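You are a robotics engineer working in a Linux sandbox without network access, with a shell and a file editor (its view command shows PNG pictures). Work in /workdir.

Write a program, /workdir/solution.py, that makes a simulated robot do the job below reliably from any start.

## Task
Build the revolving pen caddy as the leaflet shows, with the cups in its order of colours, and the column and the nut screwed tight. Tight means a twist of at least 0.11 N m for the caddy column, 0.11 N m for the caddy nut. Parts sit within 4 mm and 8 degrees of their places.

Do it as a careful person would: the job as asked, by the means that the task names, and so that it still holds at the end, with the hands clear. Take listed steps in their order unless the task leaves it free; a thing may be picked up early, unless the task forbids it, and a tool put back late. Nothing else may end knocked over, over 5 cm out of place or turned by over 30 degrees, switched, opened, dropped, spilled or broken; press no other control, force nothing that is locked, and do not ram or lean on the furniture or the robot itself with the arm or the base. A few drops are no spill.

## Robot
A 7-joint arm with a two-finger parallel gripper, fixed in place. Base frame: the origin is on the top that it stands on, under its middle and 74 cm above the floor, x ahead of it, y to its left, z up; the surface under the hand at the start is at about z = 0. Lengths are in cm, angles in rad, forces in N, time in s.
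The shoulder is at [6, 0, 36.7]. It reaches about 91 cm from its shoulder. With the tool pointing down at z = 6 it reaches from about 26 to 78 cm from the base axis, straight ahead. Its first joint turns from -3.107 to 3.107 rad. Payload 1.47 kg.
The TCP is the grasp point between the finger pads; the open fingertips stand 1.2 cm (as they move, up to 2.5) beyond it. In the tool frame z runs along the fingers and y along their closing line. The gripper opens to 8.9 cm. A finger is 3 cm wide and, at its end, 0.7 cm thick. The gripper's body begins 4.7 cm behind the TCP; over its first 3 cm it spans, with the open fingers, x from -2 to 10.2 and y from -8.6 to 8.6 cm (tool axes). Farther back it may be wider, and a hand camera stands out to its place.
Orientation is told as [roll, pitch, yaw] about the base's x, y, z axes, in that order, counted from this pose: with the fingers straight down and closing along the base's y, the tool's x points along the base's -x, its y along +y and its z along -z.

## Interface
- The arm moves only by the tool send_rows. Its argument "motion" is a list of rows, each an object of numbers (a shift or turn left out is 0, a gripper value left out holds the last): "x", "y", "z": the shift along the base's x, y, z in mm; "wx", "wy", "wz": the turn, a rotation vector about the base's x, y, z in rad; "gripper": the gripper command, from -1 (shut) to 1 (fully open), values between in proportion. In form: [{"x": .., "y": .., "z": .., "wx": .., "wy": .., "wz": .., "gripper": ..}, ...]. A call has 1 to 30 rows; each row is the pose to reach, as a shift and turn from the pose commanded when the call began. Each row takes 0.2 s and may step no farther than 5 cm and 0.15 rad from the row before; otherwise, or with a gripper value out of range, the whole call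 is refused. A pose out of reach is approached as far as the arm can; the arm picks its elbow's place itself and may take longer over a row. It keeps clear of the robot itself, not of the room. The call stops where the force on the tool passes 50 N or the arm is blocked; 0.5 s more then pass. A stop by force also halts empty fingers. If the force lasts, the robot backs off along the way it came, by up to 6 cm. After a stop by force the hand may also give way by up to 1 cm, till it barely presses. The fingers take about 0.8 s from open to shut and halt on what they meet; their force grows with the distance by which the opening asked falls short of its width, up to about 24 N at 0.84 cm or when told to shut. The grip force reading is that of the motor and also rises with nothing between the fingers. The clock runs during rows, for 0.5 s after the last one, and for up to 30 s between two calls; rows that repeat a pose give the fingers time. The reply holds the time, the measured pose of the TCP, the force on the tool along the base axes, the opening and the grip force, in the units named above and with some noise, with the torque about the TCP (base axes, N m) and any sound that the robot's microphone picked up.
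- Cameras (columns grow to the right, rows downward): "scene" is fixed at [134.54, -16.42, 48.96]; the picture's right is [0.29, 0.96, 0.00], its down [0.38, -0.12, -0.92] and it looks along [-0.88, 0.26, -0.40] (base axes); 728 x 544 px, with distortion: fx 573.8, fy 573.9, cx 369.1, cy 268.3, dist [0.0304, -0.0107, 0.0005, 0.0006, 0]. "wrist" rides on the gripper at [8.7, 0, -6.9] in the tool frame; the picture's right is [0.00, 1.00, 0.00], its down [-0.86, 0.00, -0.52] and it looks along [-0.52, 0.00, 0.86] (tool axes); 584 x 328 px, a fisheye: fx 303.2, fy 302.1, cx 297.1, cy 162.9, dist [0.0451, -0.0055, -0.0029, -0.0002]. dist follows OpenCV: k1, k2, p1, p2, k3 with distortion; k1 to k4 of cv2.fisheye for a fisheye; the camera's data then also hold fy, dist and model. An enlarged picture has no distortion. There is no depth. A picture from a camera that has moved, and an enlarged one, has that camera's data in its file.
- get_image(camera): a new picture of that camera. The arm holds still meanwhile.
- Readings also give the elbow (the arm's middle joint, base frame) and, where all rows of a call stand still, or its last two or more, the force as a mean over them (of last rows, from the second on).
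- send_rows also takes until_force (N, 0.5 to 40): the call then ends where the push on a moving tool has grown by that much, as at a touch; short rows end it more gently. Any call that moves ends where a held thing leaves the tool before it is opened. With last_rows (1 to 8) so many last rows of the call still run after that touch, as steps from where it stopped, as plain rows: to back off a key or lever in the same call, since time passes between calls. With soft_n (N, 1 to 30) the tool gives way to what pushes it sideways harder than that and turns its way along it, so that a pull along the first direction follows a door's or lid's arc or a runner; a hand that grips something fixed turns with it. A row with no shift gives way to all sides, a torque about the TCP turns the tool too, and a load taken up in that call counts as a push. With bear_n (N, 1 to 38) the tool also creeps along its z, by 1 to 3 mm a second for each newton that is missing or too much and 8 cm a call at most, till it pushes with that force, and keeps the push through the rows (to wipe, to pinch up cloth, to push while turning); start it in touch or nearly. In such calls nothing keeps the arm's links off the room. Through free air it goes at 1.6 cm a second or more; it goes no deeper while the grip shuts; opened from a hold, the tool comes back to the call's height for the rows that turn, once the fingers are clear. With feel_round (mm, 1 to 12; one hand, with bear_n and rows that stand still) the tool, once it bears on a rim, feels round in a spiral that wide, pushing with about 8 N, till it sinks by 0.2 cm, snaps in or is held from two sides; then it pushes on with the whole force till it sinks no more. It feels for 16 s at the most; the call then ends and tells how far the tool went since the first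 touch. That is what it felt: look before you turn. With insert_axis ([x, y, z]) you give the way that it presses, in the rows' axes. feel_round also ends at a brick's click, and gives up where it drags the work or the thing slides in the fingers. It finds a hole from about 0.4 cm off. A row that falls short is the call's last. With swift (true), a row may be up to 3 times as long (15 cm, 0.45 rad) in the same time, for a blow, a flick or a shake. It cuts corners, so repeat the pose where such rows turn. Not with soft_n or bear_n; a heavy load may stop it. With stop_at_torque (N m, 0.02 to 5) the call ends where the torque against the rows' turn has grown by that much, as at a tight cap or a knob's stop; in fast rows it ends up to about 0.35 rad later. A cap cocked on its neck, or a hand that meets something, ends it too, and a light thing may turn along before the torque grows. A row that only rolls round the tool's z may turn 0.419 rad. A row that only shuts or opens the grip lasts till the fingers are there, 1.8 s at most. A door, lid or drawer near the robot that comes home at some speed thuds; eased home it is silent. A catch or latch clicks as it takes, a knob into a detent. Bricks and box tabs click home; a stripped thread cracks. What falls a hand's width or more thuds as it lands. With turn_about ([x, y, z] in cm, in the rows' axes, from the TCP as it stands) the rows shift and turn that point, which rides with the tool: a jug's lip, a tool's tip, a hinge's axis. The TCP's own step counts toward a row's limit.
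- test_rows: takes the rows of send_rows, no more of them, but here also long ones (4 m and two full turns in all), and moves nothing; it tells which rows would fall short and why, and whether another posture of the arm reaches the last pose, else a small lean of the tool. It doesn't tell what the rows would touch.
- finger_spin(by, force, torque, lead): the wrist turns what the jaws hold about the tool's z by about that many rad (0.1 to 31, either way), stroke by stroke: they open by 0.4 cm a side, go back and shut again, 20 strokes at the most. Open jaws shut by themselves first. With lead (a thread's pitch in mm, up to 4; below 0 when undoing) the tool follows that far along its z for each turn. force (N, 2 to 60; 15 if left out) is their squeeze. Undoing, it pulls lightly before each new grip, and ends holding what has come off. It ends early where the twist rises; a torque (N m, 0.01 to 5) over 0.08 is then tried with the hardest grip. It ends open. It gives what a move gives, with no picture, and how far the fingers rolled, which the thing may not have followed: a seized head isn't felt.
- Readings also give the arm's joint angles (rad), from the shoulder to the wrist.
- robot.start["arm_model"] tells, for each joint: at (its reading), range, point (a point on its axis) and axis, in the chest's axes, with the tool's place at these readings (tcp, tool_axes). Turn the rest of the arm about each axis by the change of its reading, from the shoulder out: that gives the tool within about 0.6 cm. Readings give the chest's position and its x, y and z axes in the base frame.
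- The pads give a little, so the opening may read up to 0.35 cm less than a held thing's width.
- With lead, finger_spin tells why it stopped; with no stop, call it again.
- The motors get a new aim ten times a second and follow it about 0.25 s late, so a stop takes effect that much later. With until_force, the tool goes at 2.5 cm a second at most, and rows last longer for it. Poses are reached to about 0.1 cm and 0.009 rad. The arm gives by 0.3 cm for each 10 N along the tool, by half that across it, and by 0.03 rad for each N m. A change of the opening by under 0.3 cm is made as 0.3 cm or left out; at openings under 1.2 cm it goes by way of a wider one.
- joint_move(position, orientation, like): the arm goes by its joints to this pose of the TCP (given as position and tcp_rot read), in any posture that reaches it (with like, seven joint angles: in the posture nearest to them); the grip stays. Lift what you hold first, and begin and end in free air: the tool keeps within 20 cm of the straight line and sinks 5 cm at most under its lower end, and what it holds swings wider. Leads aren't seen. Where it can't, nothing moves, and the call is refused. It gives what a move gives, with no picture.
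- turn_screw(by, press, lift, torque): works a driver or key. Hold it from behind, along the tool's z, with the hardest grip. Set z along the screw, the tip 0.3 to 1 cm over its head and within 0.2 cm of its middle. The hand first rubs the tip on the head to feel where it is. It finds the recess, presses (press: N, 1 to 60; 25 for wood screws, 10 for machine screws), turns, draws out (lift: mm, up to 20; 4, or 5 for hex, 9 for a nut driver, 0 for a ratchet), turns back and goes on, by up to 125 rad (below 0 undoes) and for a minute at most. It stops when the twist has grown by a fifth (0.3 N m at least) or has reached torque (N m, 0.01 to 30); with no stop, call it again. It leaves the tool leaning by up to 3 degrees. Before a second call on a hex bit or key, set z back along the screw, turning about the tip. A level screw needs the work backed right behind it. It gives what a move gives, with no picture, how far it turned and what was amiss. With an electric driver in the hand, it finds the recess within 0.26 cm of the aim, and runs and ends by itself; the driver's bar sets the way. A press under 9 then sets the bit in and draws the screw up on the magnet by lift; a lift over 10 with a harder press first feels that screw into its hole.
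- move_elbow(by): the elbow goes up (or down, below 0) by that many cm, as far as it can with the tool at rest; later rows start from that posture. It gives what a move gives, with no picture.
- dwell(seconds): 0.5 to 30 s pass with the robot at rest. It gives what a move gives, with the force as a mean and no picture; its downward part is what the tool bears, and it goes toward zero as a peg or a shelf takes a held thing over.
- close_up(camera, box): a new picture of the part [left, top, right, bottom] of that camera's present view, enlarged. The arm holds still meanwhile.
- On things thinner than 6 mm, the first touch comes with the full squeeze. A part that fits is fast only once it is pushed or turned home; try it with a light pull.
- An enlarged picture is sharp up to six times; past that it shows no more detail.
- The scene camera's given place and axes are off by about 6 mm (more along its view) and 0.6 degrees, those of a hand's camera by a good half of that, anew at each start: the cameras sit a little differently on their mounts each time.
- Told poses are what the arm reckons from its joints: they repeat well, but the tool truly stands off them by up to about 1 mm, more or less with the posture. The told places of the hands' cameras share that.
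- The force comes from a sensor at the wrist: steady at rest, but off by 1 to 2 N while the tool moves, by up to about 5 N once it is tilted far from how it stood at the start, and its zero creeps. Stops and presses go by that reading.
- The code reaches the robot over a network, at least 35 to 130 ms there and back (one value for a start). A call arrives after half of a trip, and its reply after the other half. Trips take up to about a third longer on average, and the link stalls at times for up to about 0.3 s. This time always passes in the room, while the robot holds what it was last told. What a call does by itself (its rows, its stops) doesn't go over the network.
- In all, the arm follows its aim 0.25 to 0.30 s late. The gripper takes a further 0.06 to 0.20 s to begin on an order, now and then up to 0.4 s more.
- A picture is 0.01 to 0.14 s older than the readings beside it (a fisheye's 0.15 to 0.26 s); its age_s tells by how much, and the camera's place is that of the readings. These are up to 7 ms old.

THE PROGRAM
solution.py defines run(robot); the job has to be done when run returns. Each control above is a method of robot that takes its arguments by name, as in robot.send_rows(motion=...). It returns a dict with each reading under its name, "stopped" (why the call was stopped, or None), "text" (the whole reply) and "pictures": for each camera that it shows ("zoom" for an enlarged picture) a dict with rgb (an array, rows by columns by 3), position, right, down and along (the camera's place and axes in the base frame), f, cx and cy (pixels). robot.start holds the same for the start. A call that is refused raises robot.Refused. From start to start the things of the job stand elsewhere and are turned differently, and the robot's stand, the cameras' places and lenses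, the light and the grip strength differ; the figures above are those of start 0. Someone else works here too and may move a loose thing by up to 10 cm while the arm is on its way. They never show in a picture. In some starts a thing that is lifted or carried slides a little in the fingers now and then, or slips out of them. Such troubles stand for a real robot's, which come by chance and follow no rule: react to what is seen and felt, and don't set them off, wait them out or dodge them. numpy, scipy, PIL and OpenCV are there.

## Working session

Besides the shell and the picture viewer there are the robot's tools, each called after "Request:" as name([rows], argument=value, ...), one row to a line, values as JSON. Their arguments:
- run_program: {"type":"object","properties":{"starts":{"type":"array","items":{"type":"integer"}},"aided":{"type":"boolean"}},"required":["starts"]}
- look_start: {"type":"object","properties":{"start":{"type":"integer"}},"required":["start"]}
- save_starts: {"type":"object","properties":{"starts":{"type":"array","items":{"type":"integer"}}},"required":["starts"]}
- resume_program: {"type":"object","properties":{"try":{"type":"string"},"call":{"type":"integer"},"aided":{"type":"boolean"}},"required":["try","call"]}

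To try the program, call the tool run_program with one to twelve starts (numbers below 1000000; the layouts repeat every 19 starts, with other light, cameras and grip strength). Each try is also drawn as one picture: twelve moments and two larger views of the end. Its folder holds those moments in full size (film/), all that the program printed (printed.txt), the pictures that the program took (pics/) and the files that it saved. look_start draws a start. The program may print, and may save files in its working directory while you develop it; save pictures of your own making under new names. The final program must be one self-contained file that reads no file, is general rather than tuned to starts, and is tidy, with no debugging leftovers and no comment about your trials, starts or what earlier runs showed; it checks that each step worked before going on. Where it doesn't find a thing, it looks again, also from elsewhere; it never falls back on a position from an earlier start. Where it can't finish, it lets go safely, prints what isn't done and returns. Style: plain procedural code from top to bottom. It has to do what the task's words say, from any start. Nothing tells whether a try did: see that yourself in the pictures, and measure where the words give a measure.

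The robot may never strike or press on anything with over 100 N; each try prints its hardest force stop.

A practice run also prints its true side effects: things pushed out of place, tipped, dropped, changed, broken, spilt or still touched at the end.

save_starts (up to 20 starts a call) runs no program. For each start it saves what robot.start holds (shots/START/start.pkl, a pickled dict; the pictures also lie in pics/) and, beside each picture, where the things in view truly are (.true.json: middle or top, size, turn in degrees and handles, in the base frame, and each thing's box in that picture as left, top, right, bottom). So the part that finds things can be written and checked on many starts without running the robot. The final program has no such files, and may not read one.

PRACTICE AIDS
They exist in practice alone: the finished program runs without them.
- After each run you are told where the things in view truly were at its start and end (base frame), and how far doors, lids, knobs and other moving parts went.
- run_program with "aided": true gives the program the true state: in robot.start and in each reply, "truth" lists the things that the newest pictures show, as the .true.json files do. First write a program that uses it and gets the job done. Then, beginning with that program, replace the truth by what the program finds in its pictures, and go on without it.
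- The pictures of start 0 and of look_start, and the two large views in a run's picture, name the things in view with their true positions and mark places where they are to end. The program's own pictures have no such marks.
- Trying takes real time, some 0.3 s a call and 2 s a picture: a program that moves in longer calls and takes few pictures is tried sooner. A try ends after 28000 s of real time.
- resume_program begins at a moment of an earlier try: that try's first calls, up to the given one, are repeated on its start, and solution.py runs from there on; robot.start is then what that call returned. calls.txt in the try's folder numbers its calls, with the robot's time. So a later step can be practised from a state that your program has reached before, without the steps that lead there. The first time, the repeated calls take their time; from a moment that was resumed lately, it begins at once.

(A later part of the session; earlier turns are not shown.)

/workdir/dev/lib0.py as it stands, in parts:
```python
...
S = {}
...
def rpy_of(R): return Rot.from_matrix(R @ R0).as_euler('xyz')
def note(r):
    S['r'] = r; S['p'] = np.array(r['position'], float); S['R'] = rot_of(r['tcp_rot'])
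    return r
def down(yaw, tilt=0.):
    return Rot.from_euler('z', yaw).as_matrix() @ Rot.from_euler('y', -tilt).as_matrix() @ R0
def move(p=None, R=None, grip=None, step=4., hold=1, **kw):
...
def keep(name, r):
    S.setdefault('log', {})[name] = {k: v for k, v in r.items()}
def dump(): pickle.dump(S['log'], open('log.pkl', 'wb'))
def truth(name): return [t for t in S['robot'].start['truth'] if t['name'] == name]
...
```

```bash
cd /workdir; ls runs/004_start8 ; head -20 runs/004_start8/printed.txt; cat > dev/mont.py <<'EOF'
import cv2, numpy as np
def mont(ims, cols, out, size=None, gain=1.0, labels=None):
    if size: ims=[cv2.resize(i,size,interpolation=cv2.INTER_AREA) for i in ims]
    h=max(i.shape[0] for i in ims); w=max(i.shape[1] for i in ims)
    rows=(len(ims)+cols-1)//cols
    M=np.zeros((rows*h,cols*w,3),np.uint8)
    for k,i in enumerate(ims):
        i=np.clip(i.astype(float)*gain,0,255).astype(np.uint8).copy()
        if labels: cv2.putText(i,str(labels[k]),(3,14),0,.5,(255,255,0),1)
        M[k//cols*h:k//cols*h+i.shape[0],k%cols*w:k%cols*w+i.shape[1]]=i
    cv2.imwrite(out,M[...,::-1])
EOF
python3 -c "
import pickle,sys;sys.path.insert(0,'dev')
from mont import *
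L=pickle.load(open('runs/004_start8/log.pkl','rb'))
ims=[list(r['pictures'].values())[0]['rgb'] for k,r in L.items() if k[0]!='s' or k.startswith('small')]
mont(ims[:8]+ims[8::2][:3],3,'dev/a.png',(584,328),1.4)
"
```

```text
calls.txt
film
film.png
log.pkl
pics
printed.txt
solution.py
clock: 1.6
position: [37.96, 14.98, 38.02]
tcp_rot: [0.002, 0.0, -0.002]
contact_force: [-0.1, 0.1, 0.4]
wrist_torque: [-0.02, 0.0, -0.01]
grip_width: 8.88
finger_force: 0.0
joint angles: [0.637, -0.433, -0.169, 2.3, -0.073, 1.269, -2.634]
elbow: [0.4, -5.2, 65.5]
joints allow a turn about the tool's z of: [5.76, -0.524]
chest position: [0.0, 0.01, 36.71]
chest axes: [[1.0, 0.0, 0.0], [0.0, 1.0, 0.0], [0.0, 0.0, 1.0]] [] 2.9228758811950684
5.559554815292358
caddy foot 2.14 times; it has an f, cx and cy of its own {'position': array([21.78,  9.96, 27.01]), 'right': array([ 1.4e-03,  1.0e+00, -1.0e-04]), 'down': array([ 0.8557, -0.0011,  0.5173]), 'along': array([ 0.5173, -0.0009, -0.8558]), 'f': 648.4, 'cx': 293.3, 'cy': 387.3, 'age_s': 0.178}
large deck 0.92 times; it has an f, cx and cy of its own {'position': array([ 20.74, -13.48,  24.91]), 'right': array([ 1.2e-03,  1.0e+00, -3.0e-04]), 'down': array([ 0.8558, -0.001 ,  0.5173]), 'along': array([ 5.173e-01, -8.000e-04, -8.558e-01]), 'f': 280.2, 'cx': 293.0, 'cy': 343.3, 'age_s': 0.196}
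small deck 1.22 times; it has an f, cx and cy of its own {'position': array([36.76, -3.52, 20.91]), 'right': array([0.0013, 1.    , 0.    ]), 'down': array([ 0.8558, -0.0011,  0.5174]), 'along': array([ 5.174e-01, -6.000e-04, -8.558e-01]), 'f': 369.7, 'cx': 292.0, 'cy': 325.5, 'age_s': 0.188}
bearing ring 3.17 times; it has an f, cx and cy of its own {'position': array([ 42.41, -16.2 ,  16.93]), 'right': array([ 1.4e-03,  1.0e+00, -3.0e-04]), 'down': array([ 0.8557, -0.0011,  0.5175]), 'along': array([ 0.5175, -0.001 , -0.8557]), 'f': 961.2, 'cx': 295.7, 'cy': 278.1, 'age_s': 0.181}
brass collar 4.03 times; it has an f, cx and cy of its own {'position': array([ 44.45, -22.28,  16.98]), 'right': array([ 1.7e-03,  1.0e+00, -3.0e-04]), 'down': array([ 0.8556, -0.0013,  0.5176]), 'along': array([ 0.5176, -0.0011, -0.8556]), 'f': 1220.5, 'cx': 296.4, 'cy': 291.3, 'age_s': 0.194}
caddy nut 4.53 times; it has an f, cx and cy of its own {'position': array([30.54,  5.27, 24.97]), 'right': array([ 1.5e-03,  1.0e+00, -6.0e-04]), 'down': array([ 0.8556, -0.001 ,  0.5177]), 'along': array([ 0.5177, -0.0012, -0.8556]), 'f': 1373.1, 'cx': 294.8, 'cy': 487.8, 'age_s': 0.198}
caddy column 2.14 times; it has an f, cx and cy of its own {'position': array([31.73, 29.93, 28.95]), 'right': array([1.4e-03, 1.0e+00, 1.0e-04]), 'down': array([ 0.8555, -0.0012,  0.5178]), 'along': array([ 5.178e-01, -7.000e-04, -8.555e-01]), 'f': 648.4, 'cx': 293.3, 'cy': 387.3, 'age_s': 0.207}
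```

View /workdir/dev/a.png

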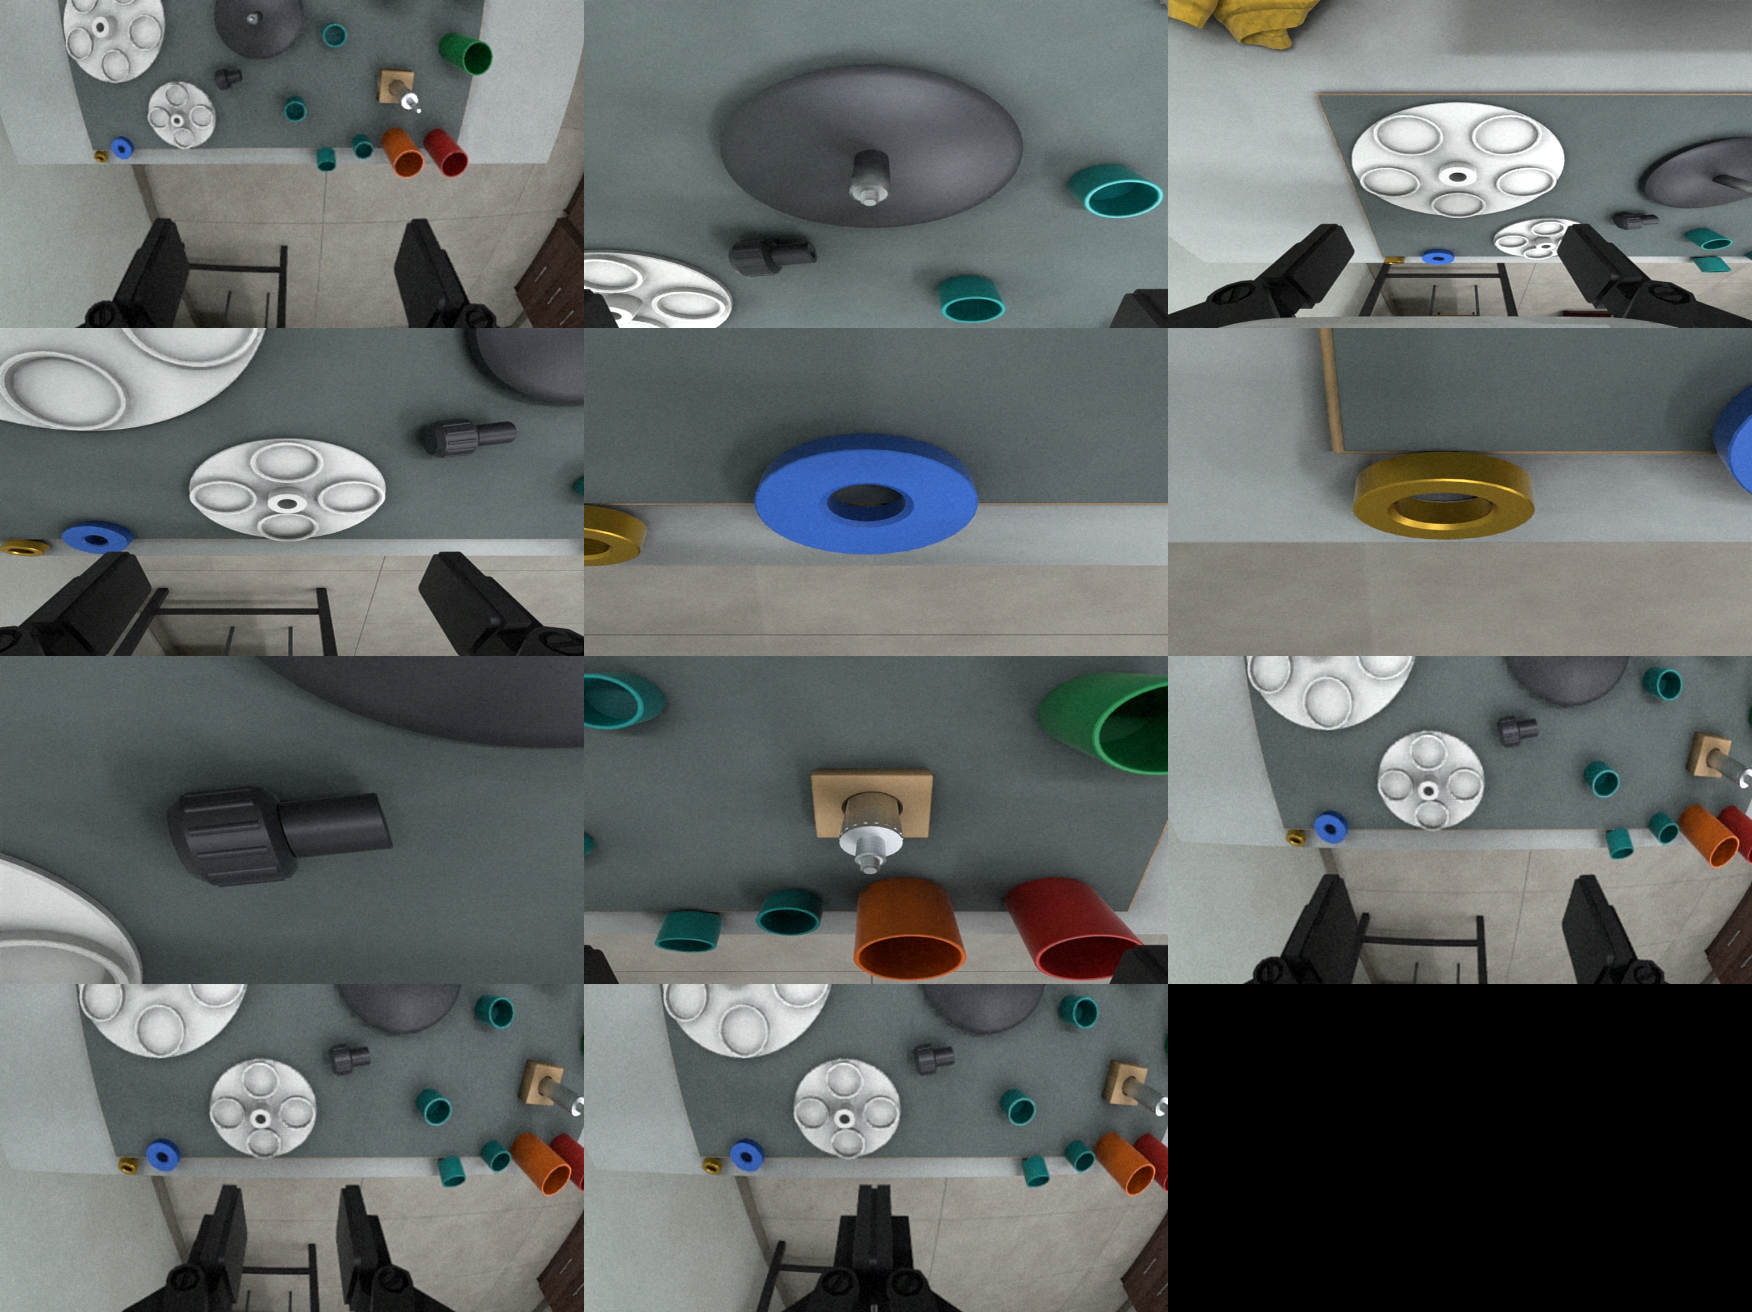

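```bash
cd /workdir; python3 -c "
import pickle
L=pickle.load(open('runs/004_start8/log.pkl','rb'))
print({k:list(r['pictures'].values())[0]['rgb'].shape for k,r in L.items()})
for s in range(19):
    d=pickle.load(open(f'shots/{s}/start.pkl','rb')); print(s,d['chest position'],d['joint angles'],d['tcp_rot'],d['arm_model']['point'][0], d['pictures']['wrist']['cx'])
"
cat > dev/e2.py <<'EOF'
def szoom(P, half):
    c = S['robot'].start['pictures']['scene']
    v = np.array([np.dot(np.array(P) - c['position'], c[k]) for k in ('right', 'down', 'along')])
    u = np.array([c['cx'], c['cy']]) + c['f'] * v[:2] / v[2]; h = half * c['f'] / v[2]
    return S['robot'].close_up(camera='scene', box=[int(max(0, u[0] - h * 1.33)), int(max(0, u[1] - h)), int(min(728, u[0] + h * 1.33)), int(min(544, u[1] + h))])
def jm(p, R, like=None):
    kw = dict(position=[float(x) for x in p], orientation=[float(x) for x in rpy_of(R)])
    if like is not None: kw['like'] = like
    r = note(S['robot'].joint_move(**kw)); print(r['text']); return r
def run(robot):
    S['robot'] = robot; note(robot.start)
    import time; t0 = time.time(); print(t0)
    keep('st', robot.start)
    for nm, h in [('caddy column', 7), ('caddy nut', 4), ('large deck', 8), ('small deck', 6)]:
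        keep('s_' + nm, szoom(truth(nm)[0]['centre'], h))
    keep('s_base', szoom([0, 0, 10], 22))
    c = robot.start['pictures']['scene']
    P = np.array([45., 35, 30])
    a = np.arctan2(*(c['position'] - P)[1::-1])
    move(P)
    jm(P, down(a), [0.66, 0, 0, 2, 0, 1, -2.5])
    for g in [8.9, 6, 4, 2, 0]:
        move(grip=g, hold=5); keep('gf%g' % g, szoom(P + [0, 0, 4], 9))
    keep('gfall', szoom(P + [0, 0, 15], 22))
    jm(P, down(a + np.pi / 2), [0.66, 0, 0, 2, 0, 1, -2.5+np.pi*2])
    keep('gs0', szoom(P + [0, 0, 5], 10))
    keep('gsall', szoom(P + [0, 0, 15], 22))
    move(grip=8.9, hold=5)
    keep('gs9', szoom(P + [0, 0, 5], 10))
    print(time.time() - t0)
    print(robot.test_rows(motion=[dict(x=300, z=-200), dict(x=600, z=-200), dict(x=-350, y=-300, z=-200)]))
    dump(); print(time.time())
EOF
cat dev/lib0.py dev/e2.py > solution.py
```

```text
{'hi': (328, 584, 3), 'caddy foot': (584, 584, 3), 'large deck': (584, 584, 3), 'small deck': (584, 584, 3), 'bearing ring': (584, 584, 3), 'brass collar': (584, 584, 3), 'caddy nut': (584, 584, 3), 'caddy column': (584, 584, 3), 'w8.9': (328, 584, 3), 's8.9': (544, 728, 3), 'w6': (328, 584, 3), 's6': (544, 728, 3), 'w4': (328, 584, 3), 's4': (544, 728, 3), 'w2': (328, 584, 3), 's2': (544, 728, 3), 'w0': (328, 584, 3), 's0': (544, 728, 3)}
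0 [-0.02, -0.01, 36.7] [0.833, 0.099, 0.099, 2.028, -0.012, 1.016, -2.203] [0.0, 0.0, -0.002] [6.0, 0.0, 0.0] 297.1
1 [0.0, -0.01, 36.69] [0.698, -0.412, 0.126, 2.587, 0.065, 0.965, -2.365] [0.002, 0.002, 0.0] [6.0, 0.0, 0.0] 297.1
2 [-0.02, 0.0, 36.71] [-1.772, -0.958, 1.279, 2.281, 0.923, 1.372, 2.199] [-0.003, 0.002, 0.005] [6.0, 0.0, 0.0] 297.1
3 [-0.16, -0.01, 36.71] [0.834, 0.084, 0.093, 2.173, -0.01, 0.885, -2.21] [0.0, 0.0, 0.0] [6.0, 0.0, 0.0] 297.1
4 [0.0, -0.0, 36.69] [0.576, 0.038, 0.11, 1.916, -0.005, 1.189, -2.454] [0.0, 0.0, 0.0] [6.0, 0.0, 0.0] 297.1
5 [-0.01, -0.01, 36.7] [1.241, 0.086, 0.112, 1.848, -0.01, 1.208, -1.787] [0.0, 0.0, 0.001] [6.0, 0.0, 0.0] 297.1
6 [-0.0, -0.01, 36.7] [-1.642, -0.894, 1.199, 2.227, 0.827, 1.412, 2.342] [0.0, 0.0, 0.002] [6.0, 0.0, 0.0] 297.1
7 [-0.01, -0.01, 36.7] [0.934, -0.536, -0.878, 2.412, -0.449, 1.133, -2.81] [0.0, 0.0, 0.0] [6.0, 0.0, 0.0] 297.1
8 [0.0, 0.01, 36.71] [0.738, -0.321, -0.01, 2.482, -0.003, 0.981, -2.412] [0.0, 0.0, 0.0] [6.0, 0.0, 0.0] 297.1
9 [0.0, -0.0, 36.7] [-1.691, -0.927, 1.276, 2.283, 0.902, 1.353, 2.285] [0.0, -0.001, 0.002] [6.0, 0.0, 0.0] 297.1
10 [0.0, 0.01, 36.72] [1.178, -0.644, -0.693, 2.416, -0.412, 1.276, -2.423] [0.0, 0.0, 0.0] [6.0, 0.0, 0.0] 297.1
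11 [0.02, -0.0, 36.69] [1.311, -0.337, 0.11, 2.475, 0.042, 1.004, -1.752] [-0.002, 0.0, 0.002] [6.0, 0.0, 0.0] 297.1
12 [0.0, -0.02, 36.69] [0.672, -0.192, 0.091, 2.409, 0.023, 0.923, -2.395] [0.0, 0.0, 0.0] [6.0, 0.0, 0.0] 297.1
13 [0.02, -0.0, 36.69] [1.23, -0.724, -0.761, 2.379, -0.487, 1.358, -2.421] [0.0, -0.002, 0.0] [6.0, 0.0, 0.0] 297.1
14 [-0.0, 0.01, 36.69] [-1.737, -0.883, 1.14, 2.155, 0.782, 1.489, 2.267] [0.0, 0.0, 0.002] [6.0, 0.0, 0.0] 297.1
15 [-0.0, -0.02, 36.72] [1.571, -0.66, -1.173, 2.248, -0.637, 1.257, -2.426] [0.0, 0.0, -0.002] [6.0, 0.0, 0.0] 297.1
16 [0.01, 0.0, 36.71] [0.983, -0.538, -0.501, 2.491, -0.272, 1.147, -2.484] [0.0, 0.002, 0.0] [6.0, 0.0, 0.0] 297.1
17 [-0.01, -0.02, 36.7] [0.771, 0.01, 0.103, 2.229, -0.002, 0.902, -2.265] [0.0, 0.0, 0.0] [6.0, 0.0, 0.0] 297.1
18 [-0.01, -0.01, 36.7] [1.133, -0.124, 0.113, 2.107, 0.014, 1.157, -1.902] [0.0, 0.0, -0.002] [6.0, 0.0, 0.0] 297.1
```

Request:
run_program(starts=[18,13,1,3], aided=true)

```text
start 18: the program ran to its end; ended at 27 s after 24 calls; force stops 0; side effects: none; picture: runs/005_start18/film.png
truly, at the start (base frame, cm): bearing ring middle [46.9, -15.7, 1.5], turned -24.0 degrees; large deck middle [25.5, -13.5, 2.5], turned 90.0 degrees; brass collar middle [46.4, -24.6, 1.1], turned 122.0 degrees; small deck middle [41.5, -3.5, 2.1], turned 90.0 degrees; red pen cup middle [49.9, 50.5, 2.4], turned 5.0 degrees; yellow pen cup middle [37.3, 7.2, 4.9], turned -141.0 degrees; green pen cup middle [27.0, 34.6, 4.9], turned -82.0 degrees; blue pen cup middle [19.5, 39.0, 4.9], turned 90.0 degrees; orange pen cup middle [29.3, 26.9, 4.9], turned 40.0 degrees; clip pot middle [46.0, 21.5, 2.4], turned -25.0 degrees; clip pot middle [21.3, 24.2, 2.4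], turned 14.0 degrees; clip pot middle [38.5, 15.2, 2.4], turned -57.0 degrees; clip pot middle [38.1, 36.7, 2.4], turned -102.0 degrees; caddy column middle [36.5, 30.0, 6.8], turned 90.0 degrees; caddy nut middle [28.2, 44.6, 1.7], turned 90.0 degrees; leaflet middle [-1.1, 44.9, 13.3], turned 89.0 degrees
truly, at the end (base frame, cm): bearing ring middle [46.9, -15.7, 1.5], turned -24.0 degrees; large deck middle [25.5, -13.5, 2.5], turned 90.0 degrees; brass collar middle [46.4, -24.6, 1.1], turned 122.0 degrees; small deck middle [41.5, -3.5, 2.1], turned 90.0 degrees; red pen cup middle [49.9, 50.5, 2.4], turned 5.0 degrees; yellow pen cup middle [37.3, 7.2, 4.9], turned -141.0 degrees; green pen cup middle [27.0, 34.6, 4.9], turned -82.0 degrees; blue pen cup middle [19.5, 39.0, 4.9], turned 90.0 degrees; orange pen cup middle [29.3, 26.9, 4.9], turned 40.0 degrees; clip pot middle [46.0, 21.5, 2.4], turned -25.0 degrees; clip pot middle [21.3, 24.2, 2.4], turned 14.0 degrees; clip pot middle [38.5, 15.2, 2.4], turned -57.0 degrees; clip pot middle [38.1, 36.7, 2.4], turned -102.0 degrees; caddy column middle [36.5, 30.0, 6.8], turned 90.0 degrees; caddy nut middle [28.2, 44.6, 1.7], turned 90.0 degrees; caddy kit board middle [31.5, 10.0, 1.5], turned 90.0 degrees
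], [0.0, 1.0, 0.0], [0.0, 0.0, 1.0]]
73.11204719543457
{'stopped': None, 'text': 'would fall short: row 1, 2, 3 (row 1: the arm is stretched; short by 6.7 cm and 0.0 rad; no clear posture reaches the last pose from here)', 'would fall short': 'row 1, 2, 3 (row 1: the arm is stretched; short by 6.7 cm and 0.0 rad; no clear posture reaches the last pose from here)', 'truth': [{'name': 'bearing ring', 'centre': [46.9, -15.7, 1.5], 'size': [4.2, 4.2, 1.2], 'yaw': -24.0, 'tilt': 0, 'foot_top_z': [0.9, 2.1]}, {'name': 'large deck', 'centre': [25.5, -13.5, 2.5], 'size': [19.0, 19.0, 3.2], 'yaw': 90.0, 'tilt': 0, 'foot_top_z': [0.9, 4.1]}, {'name': 'brass collar', 'centre': [46.4, -24.6, 1.1], 'size': [2.8, 2.8, 1.0], 'yaw': 122.0, 'tilt': 31, 'foot_top_z': [-0.2, 2.5]}, {'name': 'small deck', 'centre': [41.5, -3.5, 2.1], 'size': [11.6, 11.6, 2.4], 'yaw': 90.0, 'tilt': 0, 'foot_top_z': [0.9, 3.3]}, {'name': 'red pen cup', 'centre': [49.9, 50.5, 2.4], 'size': [4.8, 4.8, 8.0], 'yaw': 5.0, 'tilt': 90, 'foot_top_z': [-0.3, 5.1]}, {'name': 'yellow pen cup', 'centre': [37.3, 7.2, 4.9], 'size': [4.8, 4.8, 8.0], 'yaw': -141.0, 'tilt': 0, 'foot_top_z': [0.9, 8.9]}, {'name': 'green pen cup', 'centre': [27.0, 34.6, 4.9], 'size': [4.8, 4.8, 8.0], 'yaw': -82.0, 'tilt': 0, 'foot_top_z': [0.9, 8.9]}, {'name': 'blue pen cup', 'centre': [19.5, 39.0, 4.9], 'size': [4.8, 4.8, 8.0], 'yaw': 90.0, 'tilt': 0, 'foot_top_z': [0.9, 8.9]}, {'name': 'orange pen cup', 'centre': [29.3, 26.9, 4.9], 'size': [4.8, 4.8, 8.0], 'yaw': 40.0, 'tilt': 0, 'foot_top_z': [0.9, 8.9]}, {'name': 'clip pot', 'centre': [46.0, 21.5, 2.4], 'size': [3.2, 3.2, 3.0], 'yaw': -25.0, 'tilt': 0, 'foot_top_z': [0.9, 3.9]}, {'name': 'clip pot', 'centre': [21.3, 24.2, 2.4], 'size': [3.2, 3.2, 3.0], 'yaw': 14.0, 'tilt': 0, 'foot_top_z':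 [0.9, 3.9]}, {'name': 'clip pot', 'centre': [38.5, 15.2, 2.4], 'size': [3.2, 3.2, 3.0], 'yaw': -57.0, 'tilt': 0, 'foot_top_z': [0.9, 3.9]}, {'name': 'clip pot', 'centre': [38.1, 36.7, 2.4], 'size': [3.2, 3.2, 3.0], 'yaw': -102.0, 'tilt': 0, 'foot_top_z': [0.9, 3.9]}, {'name': 'caddy column', 'centre': [36.5, 30.0, 6.8], 'size': [2.2, 2.2, 10.9], 'yaw': 90.0, 'tilt': 0, 'foot_top_z': [1.3, 12.2]}, {'name': 'caddy nut', 'centre': [28.2, 44.6, 1.7], 'size': [3.0, 3.0, 3.7], 'yaw': 90.0, 'tilt': 99, 'foot_top_z': [0.0, 3.5]}, {'name': 'caddy kit board', 'centre': [31.5, 10.0, 1.5], 'size': [68.0, 33.0, 2.9], 'yaw': 90.0, 'tilt': 0, 'foot_top_z': [0.0, 2.9]}], 'pictures': {}}
1798288352.5386155

start 13: the program ran to its end; ended at 27 s after 24 calls; force stops 0; side effects: none; picture: runs/005_start13/film.png
truly, at the start (base frame, cm): bearing ring middle [44.0, -14.5, 1.5], turned 90.0 degrees; large deck middle [25.5, -13.5, 2.5], turned 90.0 degrees; brass collar middle [43.7, -22.1, 1.4], turned 130.0 degrees; small deck middle [41.5, -3.5, 2.1], turned 90.0 degrees; red pen cup middle [27.3, 50.6, 2.4], turned 177.0 degrees; yellow pen cup middle [22.1, 30.1, 4.9], turned 111.0 degrees; green pen cup middle [35.8, 41.9, 4.9], turned -177.0 degrees; blue pen cup middle [19.5, 39.0, 4.9], turned 90.0 degrees; orange pen cup middle [43.2, 28.1, 4.9], turned 48.0 degrees; clip pot middle [26.2, 19.0, 2.4], turned 91.0 degrees; clip pot middle [49.8, 12.9, 1.9], turned 107.0 degrees; clip pot middle [36.2, 21.6, 2.4], turned -24.0 degrees; clip pot middle [51.0, 42.7, 1.6], turned -95.0 degrees; caddy column middle [36.5, 30.0, 6.8], turned 90.0 degrees; caddy nut middle [39.1, 14.9, 2.4], turned 96.0 degrees; caddy foot middle [26.5, 10.0, 5.0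], turned 90.0 degrees
truly, at the end (base frame, cm): bearing ring middle [44.0, -14.5, 1.5], turned 90.0 degrees; large deck middle [25.5, -13.5, 2.5], turned 90.0 degrees; brass collar middle [43.7, -22.1, 1.4], turned 130.0 degrees; small deck middle [41.5, -3.5, 2.1], turned 90.0 degrees; red pen cup middle [27.3, 50.6, 2.4], turned 177.0 degrees; yellow pen cup middle [22.1, 30.1, 4.9], turned 111.0 degrees; green pen cup middle [35.8, 41.9, 4.9], turned -177.0 degrees; blue pen cup middle [19.5, 39.0, 4.9], turned 90.0 degrees; orange pen cup middle [43.2, 28.1, 4.9], turned 48.0 degrees; clip pot middle [26.2, 19.0, 2.4], turned 91.0 degrees; clip pot middle [49.8, 12.9, 1.9], turned 107.0 degrees; clip pot middle [36.2, 21.6, 2.4], turned -24.0 degrees; clip pot middle [51.0, 42.7, 1.6], turned -95.0 degrees; caddy column middle [36.5, 30.0, 6.8], turned 90.0 degrees; caddy nut middle [39.1, 14.9, 2.4], turned 96.0 degrees; caddy kit board middle [31.5, 10.0, 1.5], turned 90.0 degrees
 [0.0, 1.0, 0.0], [0.0, 0.0, 1.0]]
69.35653066635132
{'stopped': None, 'text': 'would fall short: row 1, 2, 3 (row 1: the arm is stretched; short by 6.8 cm and 0.0 rad; no clear posture reaches the last pose from here)', 'would fall short': 'row 1, 2, 3 (row 1: the arm is stretched; short by 6.8 cm and 0.0 rad; no clear posture reaches the last pose from here)', 'truth': [{'name': 'bearing ring', 'centre': [44.0, -14.5, 1.5], 'size': [4.2, 4.2, 1.2], 'yaw': 90.0, 'tilt': 0, 'foot_top_z': [0.9, 2.1]}, {'name': 'large deck', 'centre': [25.5, -13.5, 2.5], 'size': [19.0, 19.0, 3.2], 'yaw': 90.0, 'tilt': 0, 'foot_top_z': [0.9, 4.1]}, {'name': 'brass collar', 'centre': [43.7, -22.1, 1.4], 'size': [2.8, 2.8, 1.0], 'yaw': 130.0, 'tilt': 0, 'foot_top_z': [0.9, 1.9]}, {'name': 'small deck',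 'centre': [41.5, -3.5, 2.1], 'size': [11.6, 11.6, 2.4], 'yaw': 90.0, 'tilt': 0, 'foot_top_z': [0.9, 3.3]}, {'name': 'red pen cup', 'centre': [27.3, 50.6, 2.4], 'size': [4.8, 4.8, 8.0], 'yaw': 177.0, 'tilt': 90, 'foot_top_z': [-1.0, 5.7]}, {'name': 'yellow pen cup', 'centre': [22.1, 30.1, 4.9], 'size': [4.8, 4.8, 8.0], 'yaw': 111.0, 'tilt': 0, 'foot_top_z': [0.9, 8.9]}, {'name': 'green pen cup', 'centre': [35.8, 41.9, 4.9], 'size': [4.8, 4.8, 8.0], 'yaw': -177.0, 'tilt': 0, 'foot_top_z': [0.9, 8.9]}, {'name': 'blue pen cup', 'centre': [19.5, 39.0, 4.9], 'size': [4.8, 4.8, 8.0], 'yaw': 90.0, 'tilt': 0, 'foot_top_z': [0.9, 8.9]}, {'name': 'orange pen cup', 'centre': [43.2, 28.1, 4.9], 'size': [4.8, 4.8, 8.0], 'yaw': 48.0, 'tilt': 0, 'foot_top_z': [0.9, 8.9]}, {'name': 'clip pot', 'centre': [26.2, 19.0, 2.4], 'size': [3.2, 3.2, 3.0], 'yaw': 91.0, 'tilt': 0, 'foot_top_z': [0.9, 3.9]}, {'name': 'clip pot', 'centre': [49.8, 12.9, 1.9], 'size': [3.2, 3.2, 3.0], 'yaw': 107.0, 'tilt': 19, 'foot_top_z': [-0.2, 3.9]}, {'name': 'clip pot', 'centre': [36.2, 21.6, 2.4], 'size': [3.2, 3.2, 3.0], 'yaw': -24.0, 'tilt': 0, 'foot_top_z': [0.9, 3.9]}, {'name': 'clip pot', 'centre': [51.0, 42.7, 1.6], 'size': [3.2, 3.2, 3.0], 'yaw': -95.0, 'tilt': 90, 'foot_top_z': [-0.6, 3.8]}, {'name': 'caddy column', 'centre': [36.5, 30.0, 6.8], 'size': [2.2, 2.2, 10.9], 'yaw': 90.0, 'tilt': 0, 'foot_top_z': [1.3, 12.2]}, {'name': 'caddy nut', 'centre': [39.1, 14.9, 2.4], 'size': [3.0, 3.0, 3.7], 'yaw': 96.0, 'tilt': 90, 'foot_top_z': [0.9, 3.9]}, {'name': 'caddy kit board', 'centre': [31.5, 10.0, 1.5], 'size': [68.0, 33.0, 2.9], 'yaw': 90.0, 'tilt': 0, 'foot_top_z': [0.0, 2.9]}], 'pictures': {}}
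1798288348.200991

start 1: the program ran to its end; ended at 25 s after 24 calls; force stops 0; side effects: none; picture: runs/005_start1/film.png
truly, at the start (base frame, cm): bearing ring middle [52.1, -14.4, 1.5], turned -99.0 degrees; large deck middle [30.5, -13.5, 2.5], turned 90.0 degrees; brass collar middle [52.5, -22.8, 1.4], turned 37.0 degrees; small deck middle [46.5, -3.5, 2.1], turned 90.0 degrees; red pen cup middle [33.0, 39.0, 4.9], turned 90.0 degrees; yellow pen cup middle [40.4, 23.9, 4.9], turned -89.0 degrees; green pen cup middle [43.9, 50.0, 2.4], turned -2.0 degrees; blue pen cup middle [24.5, 39.0, 4.9], turned 90.0 degrees; orange pen cup middle [34.7, 31.9, 4.9], turned 147.0 degrees; clip pot middle [51.4, 33.9, 2.4], turned -98.0 degrees; clip pot middle [45.4, 5.5, 2.4], turned 8.0 degrees; clip pot middle [31.8, 46.2, 1.5], turned -109.0 degrees; clip pot middle [25.8, 19.7, 2.4], turned 111.0 degrees; caddy column middle [41.5, 30.0, 6.8], turned 90.0 degrees; caddy nut middle [26.8, 26.6, 2.4], turned 159.0 degrees; caddy foot middle [31.5, 10.0, 5.0], turned 90.0 degrees
truly, at the end (base frame, cm): bearing ring middle [52.1, -14.4, 1.5], turned -99.0 degrees; large deck middle [30.5, -13.5, 2.5], turned 90.0 degrees; brass collar middle [52.5, -22.8, 1.4], turned 37.0 degrees; small deck middle [46.5, -3.5, 2.1], turned 90.0 degrees; red pen cup middle [33.0, 39.0, 4.9], turned 90.0 degrees; yellow pen cup middle [40.4, 23.9, 4.9], turned -89.0 degrees; green pen cup middle [43.9, 50.0, 2.4], turned -2.0 degrees; blue pen cup middle [24.5, 39.0, 4.9], turned 90.0 degrees; orange pen cup middle [34.7, 31.9, 4.9], turned 147.0 degrees; clip pot middle [51.4, 33.9, 2.4], turned -98.0 degrees; clip pot middle [45.4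, 5.5, 2.4], turned 8.0 degrees; clip pot middle [31.8, 46.2, 1.5], turned -109.0 degrees; clip pot middle [25.8, 19.7, 2.4], turned 111.0 degrees; caddy column middle [41.5, 30.0, 6.8], turned 90.0 degrees; caddy nut middle [26.8, 26.6, 2.4], turned 159.0 degrees; caddy kit board middle [36.5, 10.0, 1.5], turned 90.0 degrees
0.0], [0.0, 1.0, 0.0], [0.0, 0.0, 1.0]]
67.43792128562927
{'stopped': None, 'text': 'would fall short: row 1, 2, 3 (row 1: the arm is stretched; short by 6.8 cm and 0.0 rad; no clear posture reaches the last pose from here)', 'would fall short': 'row 1, 2, 3 (row 1: the arm is stretched; short by 6.8 cm and 0.0 rad; no clear posture reaches the last pose from here)', 'truth': [{'name': 'bearing ring', 'centre': [52.1, -14.4, 1.5], 'size': [4.2, 4.2, 1.2], 'yaw': -99.0, 'tilt': 0, 'foot_top_z': [0.9, 2.1]}, {'name': 'large deck', 'centre': [30.5, -13.5, 2.5], 'size': [19.0, 19.0, 3.2], 'yaw': 90.0, 'tilt': 0, 'foot_top_z': [0.9, 4.1]}, {'name': 'brass collar', 'centre': [52.5, -22.8, 1.4], 'size': [2.8, 2.8, 1.0], 'yaw': 37.0, 'tilt': 0, 'foot_top_z': [0.9, 1.9]}, {'name': 'small deck', 'centre': [46.5, -3.5, 2.1], 'size': [11.6, 11.6, 2.4], 'yaw': 90.0, 'tilt': 0, 'foot_top_z': [0.9, 3.3]}, {'name': 'red pen cup', 'centre': [33.0, 39.0, 4.9], 'size': [4.8, 4.8, 8.0], 'yaw': 90.0, 'tilt': 0, 'foot_top_z': [0.9, 8.9]}, {'name': 'yellow pen cup', 'centre': [40.4, 23.9, 4.9], 'size': [4.8, 4.8, 8.0], 'yaw': -89.0, 'tilt': 0, 'foot_top_z': [0.9, 8.9]}, {'name': 'green pen cup', 'centre': [43.9, 50.0, 2.4], 'size': [4.8, 4.8, 8.0], 'yaw': -2.0, 'tilt': 90, 'foot_top_z': [-1.0, 5.7]}, {'name': 'blue pen cup', 'centre': [24.5, 39.0, 4.9], 'size': [4.8, 4.8, 8.0], 'yaw': 90.0, 'tilt': 0, 'foot_top_z': [0.9, 8.9]}, {'name': 'orange pen cup', 'centre': [34.7,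 31.9, 4.9], 'size': [4.8, 4.8, 8.0], 'yaw': 147.0, 'tilt': 0, 'foot_top_z': [0.9, 8.9]}, {'name': 'clip pot', 'centre': [51.4, 33.9, 2.4], 'size': [3.2, 3.2, 3.0], 'yaw': -98.0, 'tilt': 0, 'foot_top_z': [0.9, 3.9]}, {'name': 'clip pot', 'centre': [45.4, 5.5, 2.4], 'size': [3.2, 3.2, 3.0], 'yaw': 8.0, 'tilt': 0, 'foot_top_z': [0.9, 3.9]}, {'name': 'clip pot', 'centre': [31.8, 46.2, 1.5], 'size': [3.2, 3.2, 3.0], 'yaw': -109.0, 'tilt': 0, 'foot_top_z': [0.0, 3.0]}, {'name': 'clip pot', 'centre': [25.8, 19.7, 2.4], 'size': [3.2, 3.2, 3.0], 'yaw': 111.0, 'tilt': 0, 'foot_top_z': [0.9, 3.9]}, {'name': 'caddy column', 'centre': [41.5, 30.0, 6.8], 'size': [2.2, 2.2, 10.9], 'yaw': 90.0, 'tilt': 0, 'foot_top_z': [1.3, 12.2]}, {'name': 'caddy nut', 'centre': [26.8, 26.6, 2.4], 'size': [3.0, 3.0, 3.7], 'yaw': 159.0, 'tilt': 90, 'foot_top_z': [0.9, 3.9]}, {'name': 'caddy kit board', 'centre': [36.5, 10.0, 1.5], 'size': [68.0, 33.0, 2.9], 'yaw': 90.0, 'tilt': 0, 'foot_top_z': [0.0, 2.9]}], 'pictures': {}}
1798288346.5785604

start 3: the program ran to its end; ended at 26 s after 24 calls; force stops 0; side effects: none; picture: runs/005_start3/film.png
truly, at the start (base frame, cm): bearing ring middle [33.2, -0.2, 1.5], turned -105.0 degrees; large deck middle [35.4, -13.5, 2.5], turned 90.0 degrees; brass collar middle [55.6, -12.5, 1.4], turned 139.0 degrees; small deck middle [51.4, -3.5, 2.1], turned 90.0 degrees; red pen cup middle [39.9, 22.1, 4.9], turned 13.0 degrees; yellow pen cup middle [52.5, 6.5, 4.9], turned 102.0 degrees; green pen cup middle [46.4, 50.3, 2.4], turned 173.0 degrees; blue pen cup middle [29.4, 39.0, 4.9], turned 90.0 degrees; orange pen cup middle [48.7, 13.9, 4.9], turned 34.0 degrees; clip pot middle [46.2, 22.3, 2.4], turned 0.0 degrees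; clip pot middle [56.8, 16.4, 2.4], turned -87.0 degrees; clip pot middle [38.4, 34.6, 2.4], turned 50.0 degrees; clip pot middle [39.1, 0.5, 2.4], turned -91.0 degrees; caddy column middle [46.4, 30.0, 6.8], turned 90.0 degrees; caddy nut middle [33.0, 25.3, 2.4], turned 65.0 degrees; leaflet middle [6.9, 36.5, 13.3], turned 105.0 degrees
truly, at the end (base frame, cm): bearing ring middle [33.2, -0.2, 1.5], turned -105.0 degrees; large deck middle [35.4, -13.5, 2.5], turned 90.0 degrees; brass collar middle [55.6, -12.5, 1.4], turned 139.0 degrees; small deck middle [51.4, -3.5, 2.1], turned 90.0 degrees; red pen cup middle [39.9, 22.1, 4.9], turned 13.0 degrees; yellow pen cup middle [52.5, 6.5, 4.9], turned 102.0 degrees; green pen cup middle [46.4, 50.3, 2.4], turned 173.0 degrees; blue pen cup middle [29.4, 39.0, 4.9], turned 90.0 degrees; orange pen cup middle [48.7, 13.9, 4.9], turned 34.0 degrees; clip pot middle [46.2, 22.3, 2.4], turned 0.0 degrees; clip pot middle [56.8, 16.4, 2.4], turned -87.0 degrees; clip pot middle [38.4, 34.6, 2.4], turned 50.0 degrees; clip pot middle [39.1, 0.5, 2.4], turned -91.0 degrees; caddy column middle [46.4, 30.0, 6.8], turned 90.0 degrees; caddy nut middle [33.0, 25.3, 2.4], turned 65.0 degrees; caddy kit board middle [41.4, 10.0, 1.5], turned 90.0 degrees
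0, 0.0], [0.0, 1.0, 0.0], [0.0, 0.0, 1.0]]
70.14536476135254
{'stopped': None, 'text': 'would fall short: row 1, 2, 3 (row 1: the arm is stretched; short by 6.6 cm and 0.0 rad; no clear posture reaches the last pose from here)', 'would fall short': 'row 1, 2, 3 (row 1: the arm is stretched; short by 6.6 cm and 0.0 rad; no clear posture reaches the last pose from here)', 'truth': [{'name': 'bearing ring', 'centre': [33.2, -0.2, 1.5], 'size': [4.2, 4.2, 1.2], 'yaw': -105.0, 'tilt': 0, 'foot_top_z': [0.9, 2.1]}, {'name': 'large deck', 'centre': [35.4, -13.5, 2.5], 'size': [19.0, 19.0, 3.2], 'yaw': 90.0, 'tilt': 0, 'foot_top_z': [0.9, 4.1]}, {'name': 'brass collar', 'centre': [55.6, -12.5, 1.4], 'size': [2.8, 2.8, 1.0], 'yaw': 139.0, 'tilt': 0, 'foot_top_z': [0.9, 1.9]}, {'name': 'small deck', 'centre': [51.4, -3.5, 2.1], 'size': [11.6, 11.6, 2.4], 'yaw': 90.0, 'tilt': 0, 'foot_top_z': [0.9, 3.3]}, {'name': 'red pen cup', 'centre': [39.9, 22.1, 4.9], 'size': [4.8, 4.8, 8.0], 'yaw': 13.0, 'tilt': 0, 'foot_top_z': [0.9, 8.9]}, {'name': 'yellow pen cup', 'centre': [52.5, 6.5, 4.9], 'size': [4.8, 4.8, 8.0], 'yaw': 102.0, 'tilt': 0, 'foot_top_z': [0.9, 8.9]}, {'name': 'green pen cup', 'centre': [46.4, 50.3, 2.4], 'size': [4.8, 4.8, 8.0], 'yaw': 173.0, 'tilt': 90, 'foot_top_z': [-0.8, 5.7]}, {'name': 'blue pen cup', 'centre': [29.4, 39.0, 4.9], 'size': [4.8, 4.8, 8.0], 'yaw': 90.0, 'tilt': 0, 'foot_top_z': [0.9, 8.9]}, {'name': 'orange pen cup', 'centre': [48.7, 13.9, 4.9], 'size': [4.8, 4.8, 8.0], 'yaw': 34.0, 'tilt': 0, 'foot_top_z': [0.9, 8.9]}, {'name': 'clip pot', 'centre': [46.2, 22.3, 2.4], 'size': [3.2, 3.2, 3.0], 'yaw': 0.0, 'tilt': 0, 'foot_top_z': [0.9, 3.9]}, {'name': 'clip pot', 'centre': [56.8, 16.4, 2.4], 'size': [3.2, 3.2, 3.0], 'yaw': -87.0, 'tilt': 0, 'foot_top_z':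 [0.9, 3.9]}, {'name': 'clip pot', 'centre': [38.4, 34.6, 2.4], 'size': [3.2, 3.2, 3.0], 'yaw': 50.0, 'tilt': 0, 'foot_top_z': [0.9, 3.9]}, {'name': 'clip pot', 'centre': [39.1, 0.5, 2.4], 'size': [3.2, 3.2, 3.0], 'yaw': -91.0, 'tilt': 0, 'foot_top_z': [0.9, 3.9]}, {'name': 'caddy column', 'centre': [46.4, 30.0, 6.8], 'size': [2.2, 2.2, 10.9], 'yaw': 90.0, 'tilt': 0, 'foot_top_z': [1.3, 12.2]}, {'name': 'caddy nut', 'centre': [33.0, 25.3, 2.4], 'size': [3.0, 3.0, 3.7], 'yaw': 65.0, 'tilt': 90, 'foot_top_z': [0.9, 3.9]}, {'name': 'caddy kit board', 'centre': [41.4, 10.0, 1.5], 'size': [68.0, 33.0, 2.9], 'yaw': 90.0, 'tilt': 0, 'foot_top_z': [0.0, 2.9]}], 'pictures': {}}
1798288348.9622772
```

```bash
cd /workdir; for d in runs/00[5-8]*; do echo $d; head -1 $d/printed.txt; tail -1 $d/printed.txt; done
```

```text
runs/005_start1
1798288277.0164573
1798288346.5785604
runs/005_start13
1798288276.4668763
1798288348.200991
runs/005_start18
1798288277.3036907
1798288352.5386155
runs/005_start3
1798288276.021174
1798288348.9622772
```

```bash
cd /workdir
grep -v "truth" runs/005_start18/printed.txt | head -30; python3 -c "
import pickle,sys;sys.path.insert(0,'dev')
from mont import *
L=pickle.load(open('runs/005_start18/log.pkl','rb'))
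print({k:list(r['pictures'].values())[0]['rgb'].shape for k,r in L.items()})
g=lambda k:L[k]['pictures']['zoom']['rgb']
mont([g(k) for k in ['gf8.9','gf4','gf0','gs9','gfall','gsall']],3,'dev/a.png',(600,450),1.5)
"
```

```text
1798288277.3036907
clock: 5.4
position: [45.03, 34.96, 29.98]
tcp_rot: [-0.002, 0.003, 0.953]
contact_force: [-0.2, -0.2, 0.0]
wrist_torque: [0.02, -0.03, 0.0]
grip_width: 8.87
finger_force: 0.1
joint angles: [-0.272, 0.436, 1.157, 1.848, -0.44, 1.15, -3.056]
elbow: [21.0, 0.79, 62.4]
chest position: [-0.01, -0.01, 36.7]
chest axes: [[1.0, 0.0, 0.0], [0.0, 1.0, 0.0], [0.0, 0.0, 1.0]]
clock: 23.7
position: [44.97, 34.99, 29.95]
tcp_rot: [0.0, -0.002, 2.524]
contact_force: [-0.3, -0.2, -0.2]
wrist_torque: [0.03, -0.04, -0.01]
grip_width: 0.0
finger_force: 22.6
joint angles: [-0.407, 0.698, 1.429, 1.826, -0.724, 1.285, 1.841]
elbow: [25.9, -2.9, 58.71]
chest position: [-0.01, -0.01, 36.7]
chest axes: [[1.0, 0.0, 0.0], [0.0, 1.0, 0.0], [0.0, 0.0, 1.0]]
73.11204719543457
1798288352.5386155
{'st': (544, 728, 3), 's_caddy column': (543, 728, 3), 's_caddy nut': (543, 728, 3), 's_large deck': (543, 728, 3), 's_small deck': (543, 728, 3), 's_base': (543, 728, 3), 'gf8.9': (543, 728, 3), 'gf6': (543, 728, 3), 'gf4': (543, 728, 3), 'gf2': (543, 728, 3), 'gf0': (543, 728, 3), 'gfall': (543, 728, 3), 'gs0': (543, 728, 3), 'gsall': (543, 728, 3), 'gs9': (543, 728, 3)}
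```

View /workdir/dev/a.png

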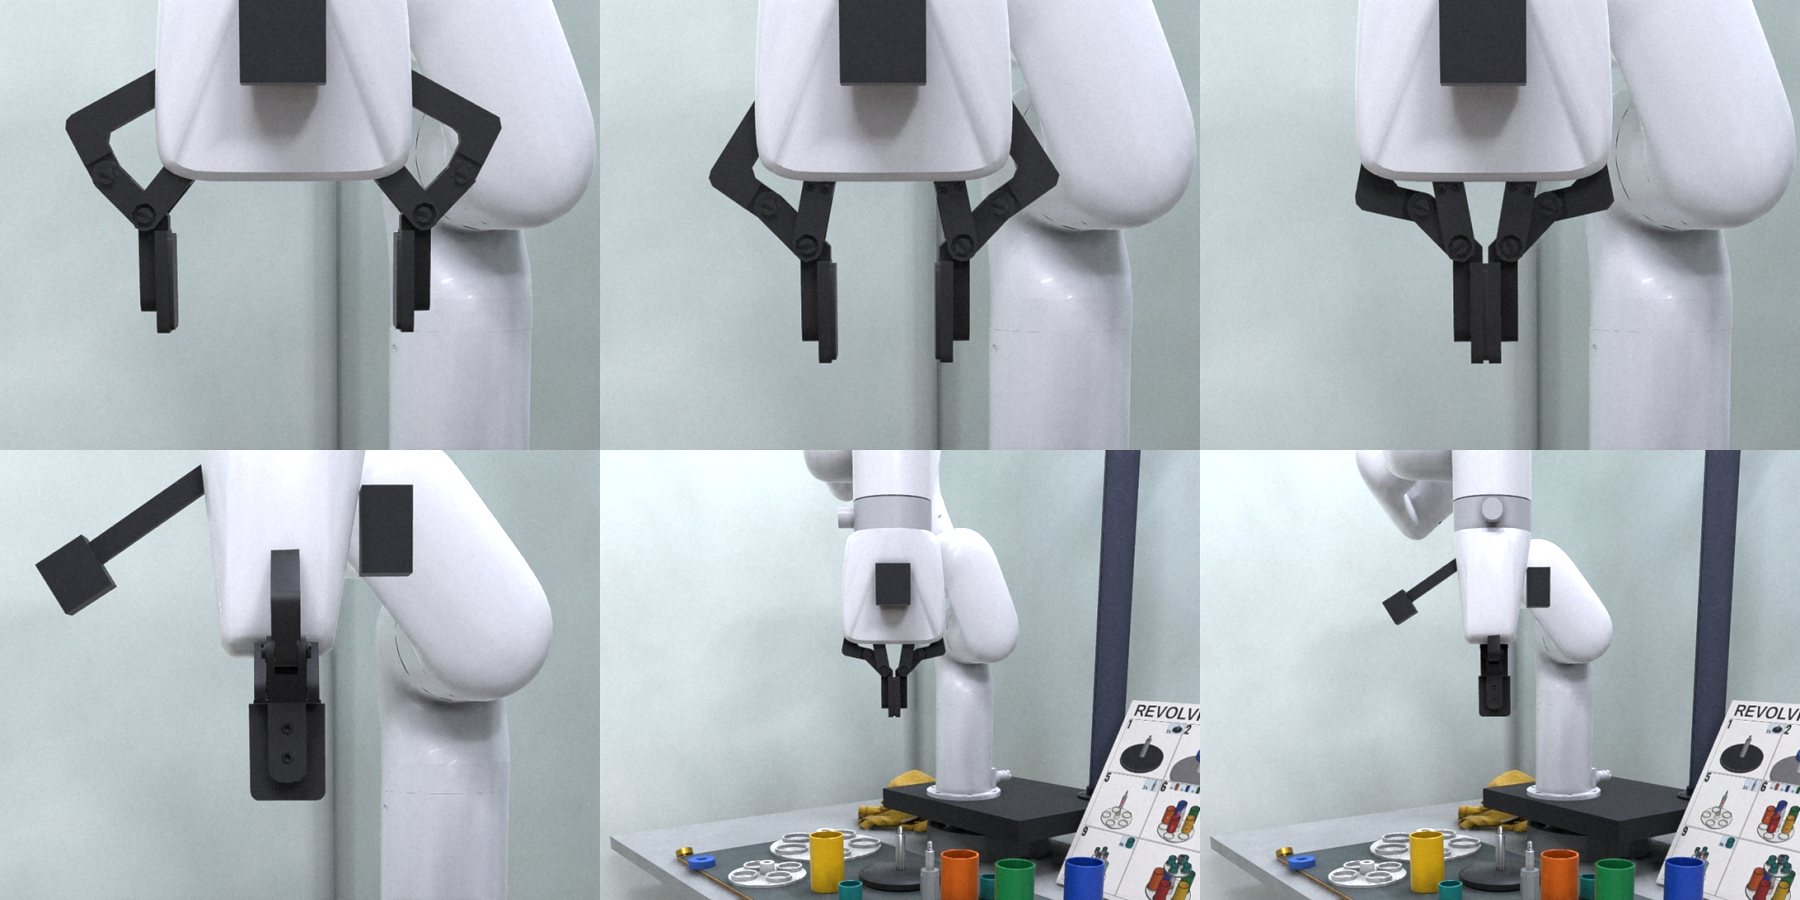

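```bash
cd /workdir
python3 -c "
import pickle,sys;sys.path.insert(0,'dev')
from mont import *
g=lambda s,k:pickle.load(open('runs/005_start%d/log.pkl'%s,'rb'))[k]['pictures']['zoom']['rgb']
mont([g(18,'s_caddy column'),g(18,'s_caddy nut'),g(13,'s_large deck'),g(18,'s_base'),g(3,'s_caddy nut'),g(13,'s_small deck')],3,'dev/a.png',(640,480),1.5)
"
```

```text
(no output)
```

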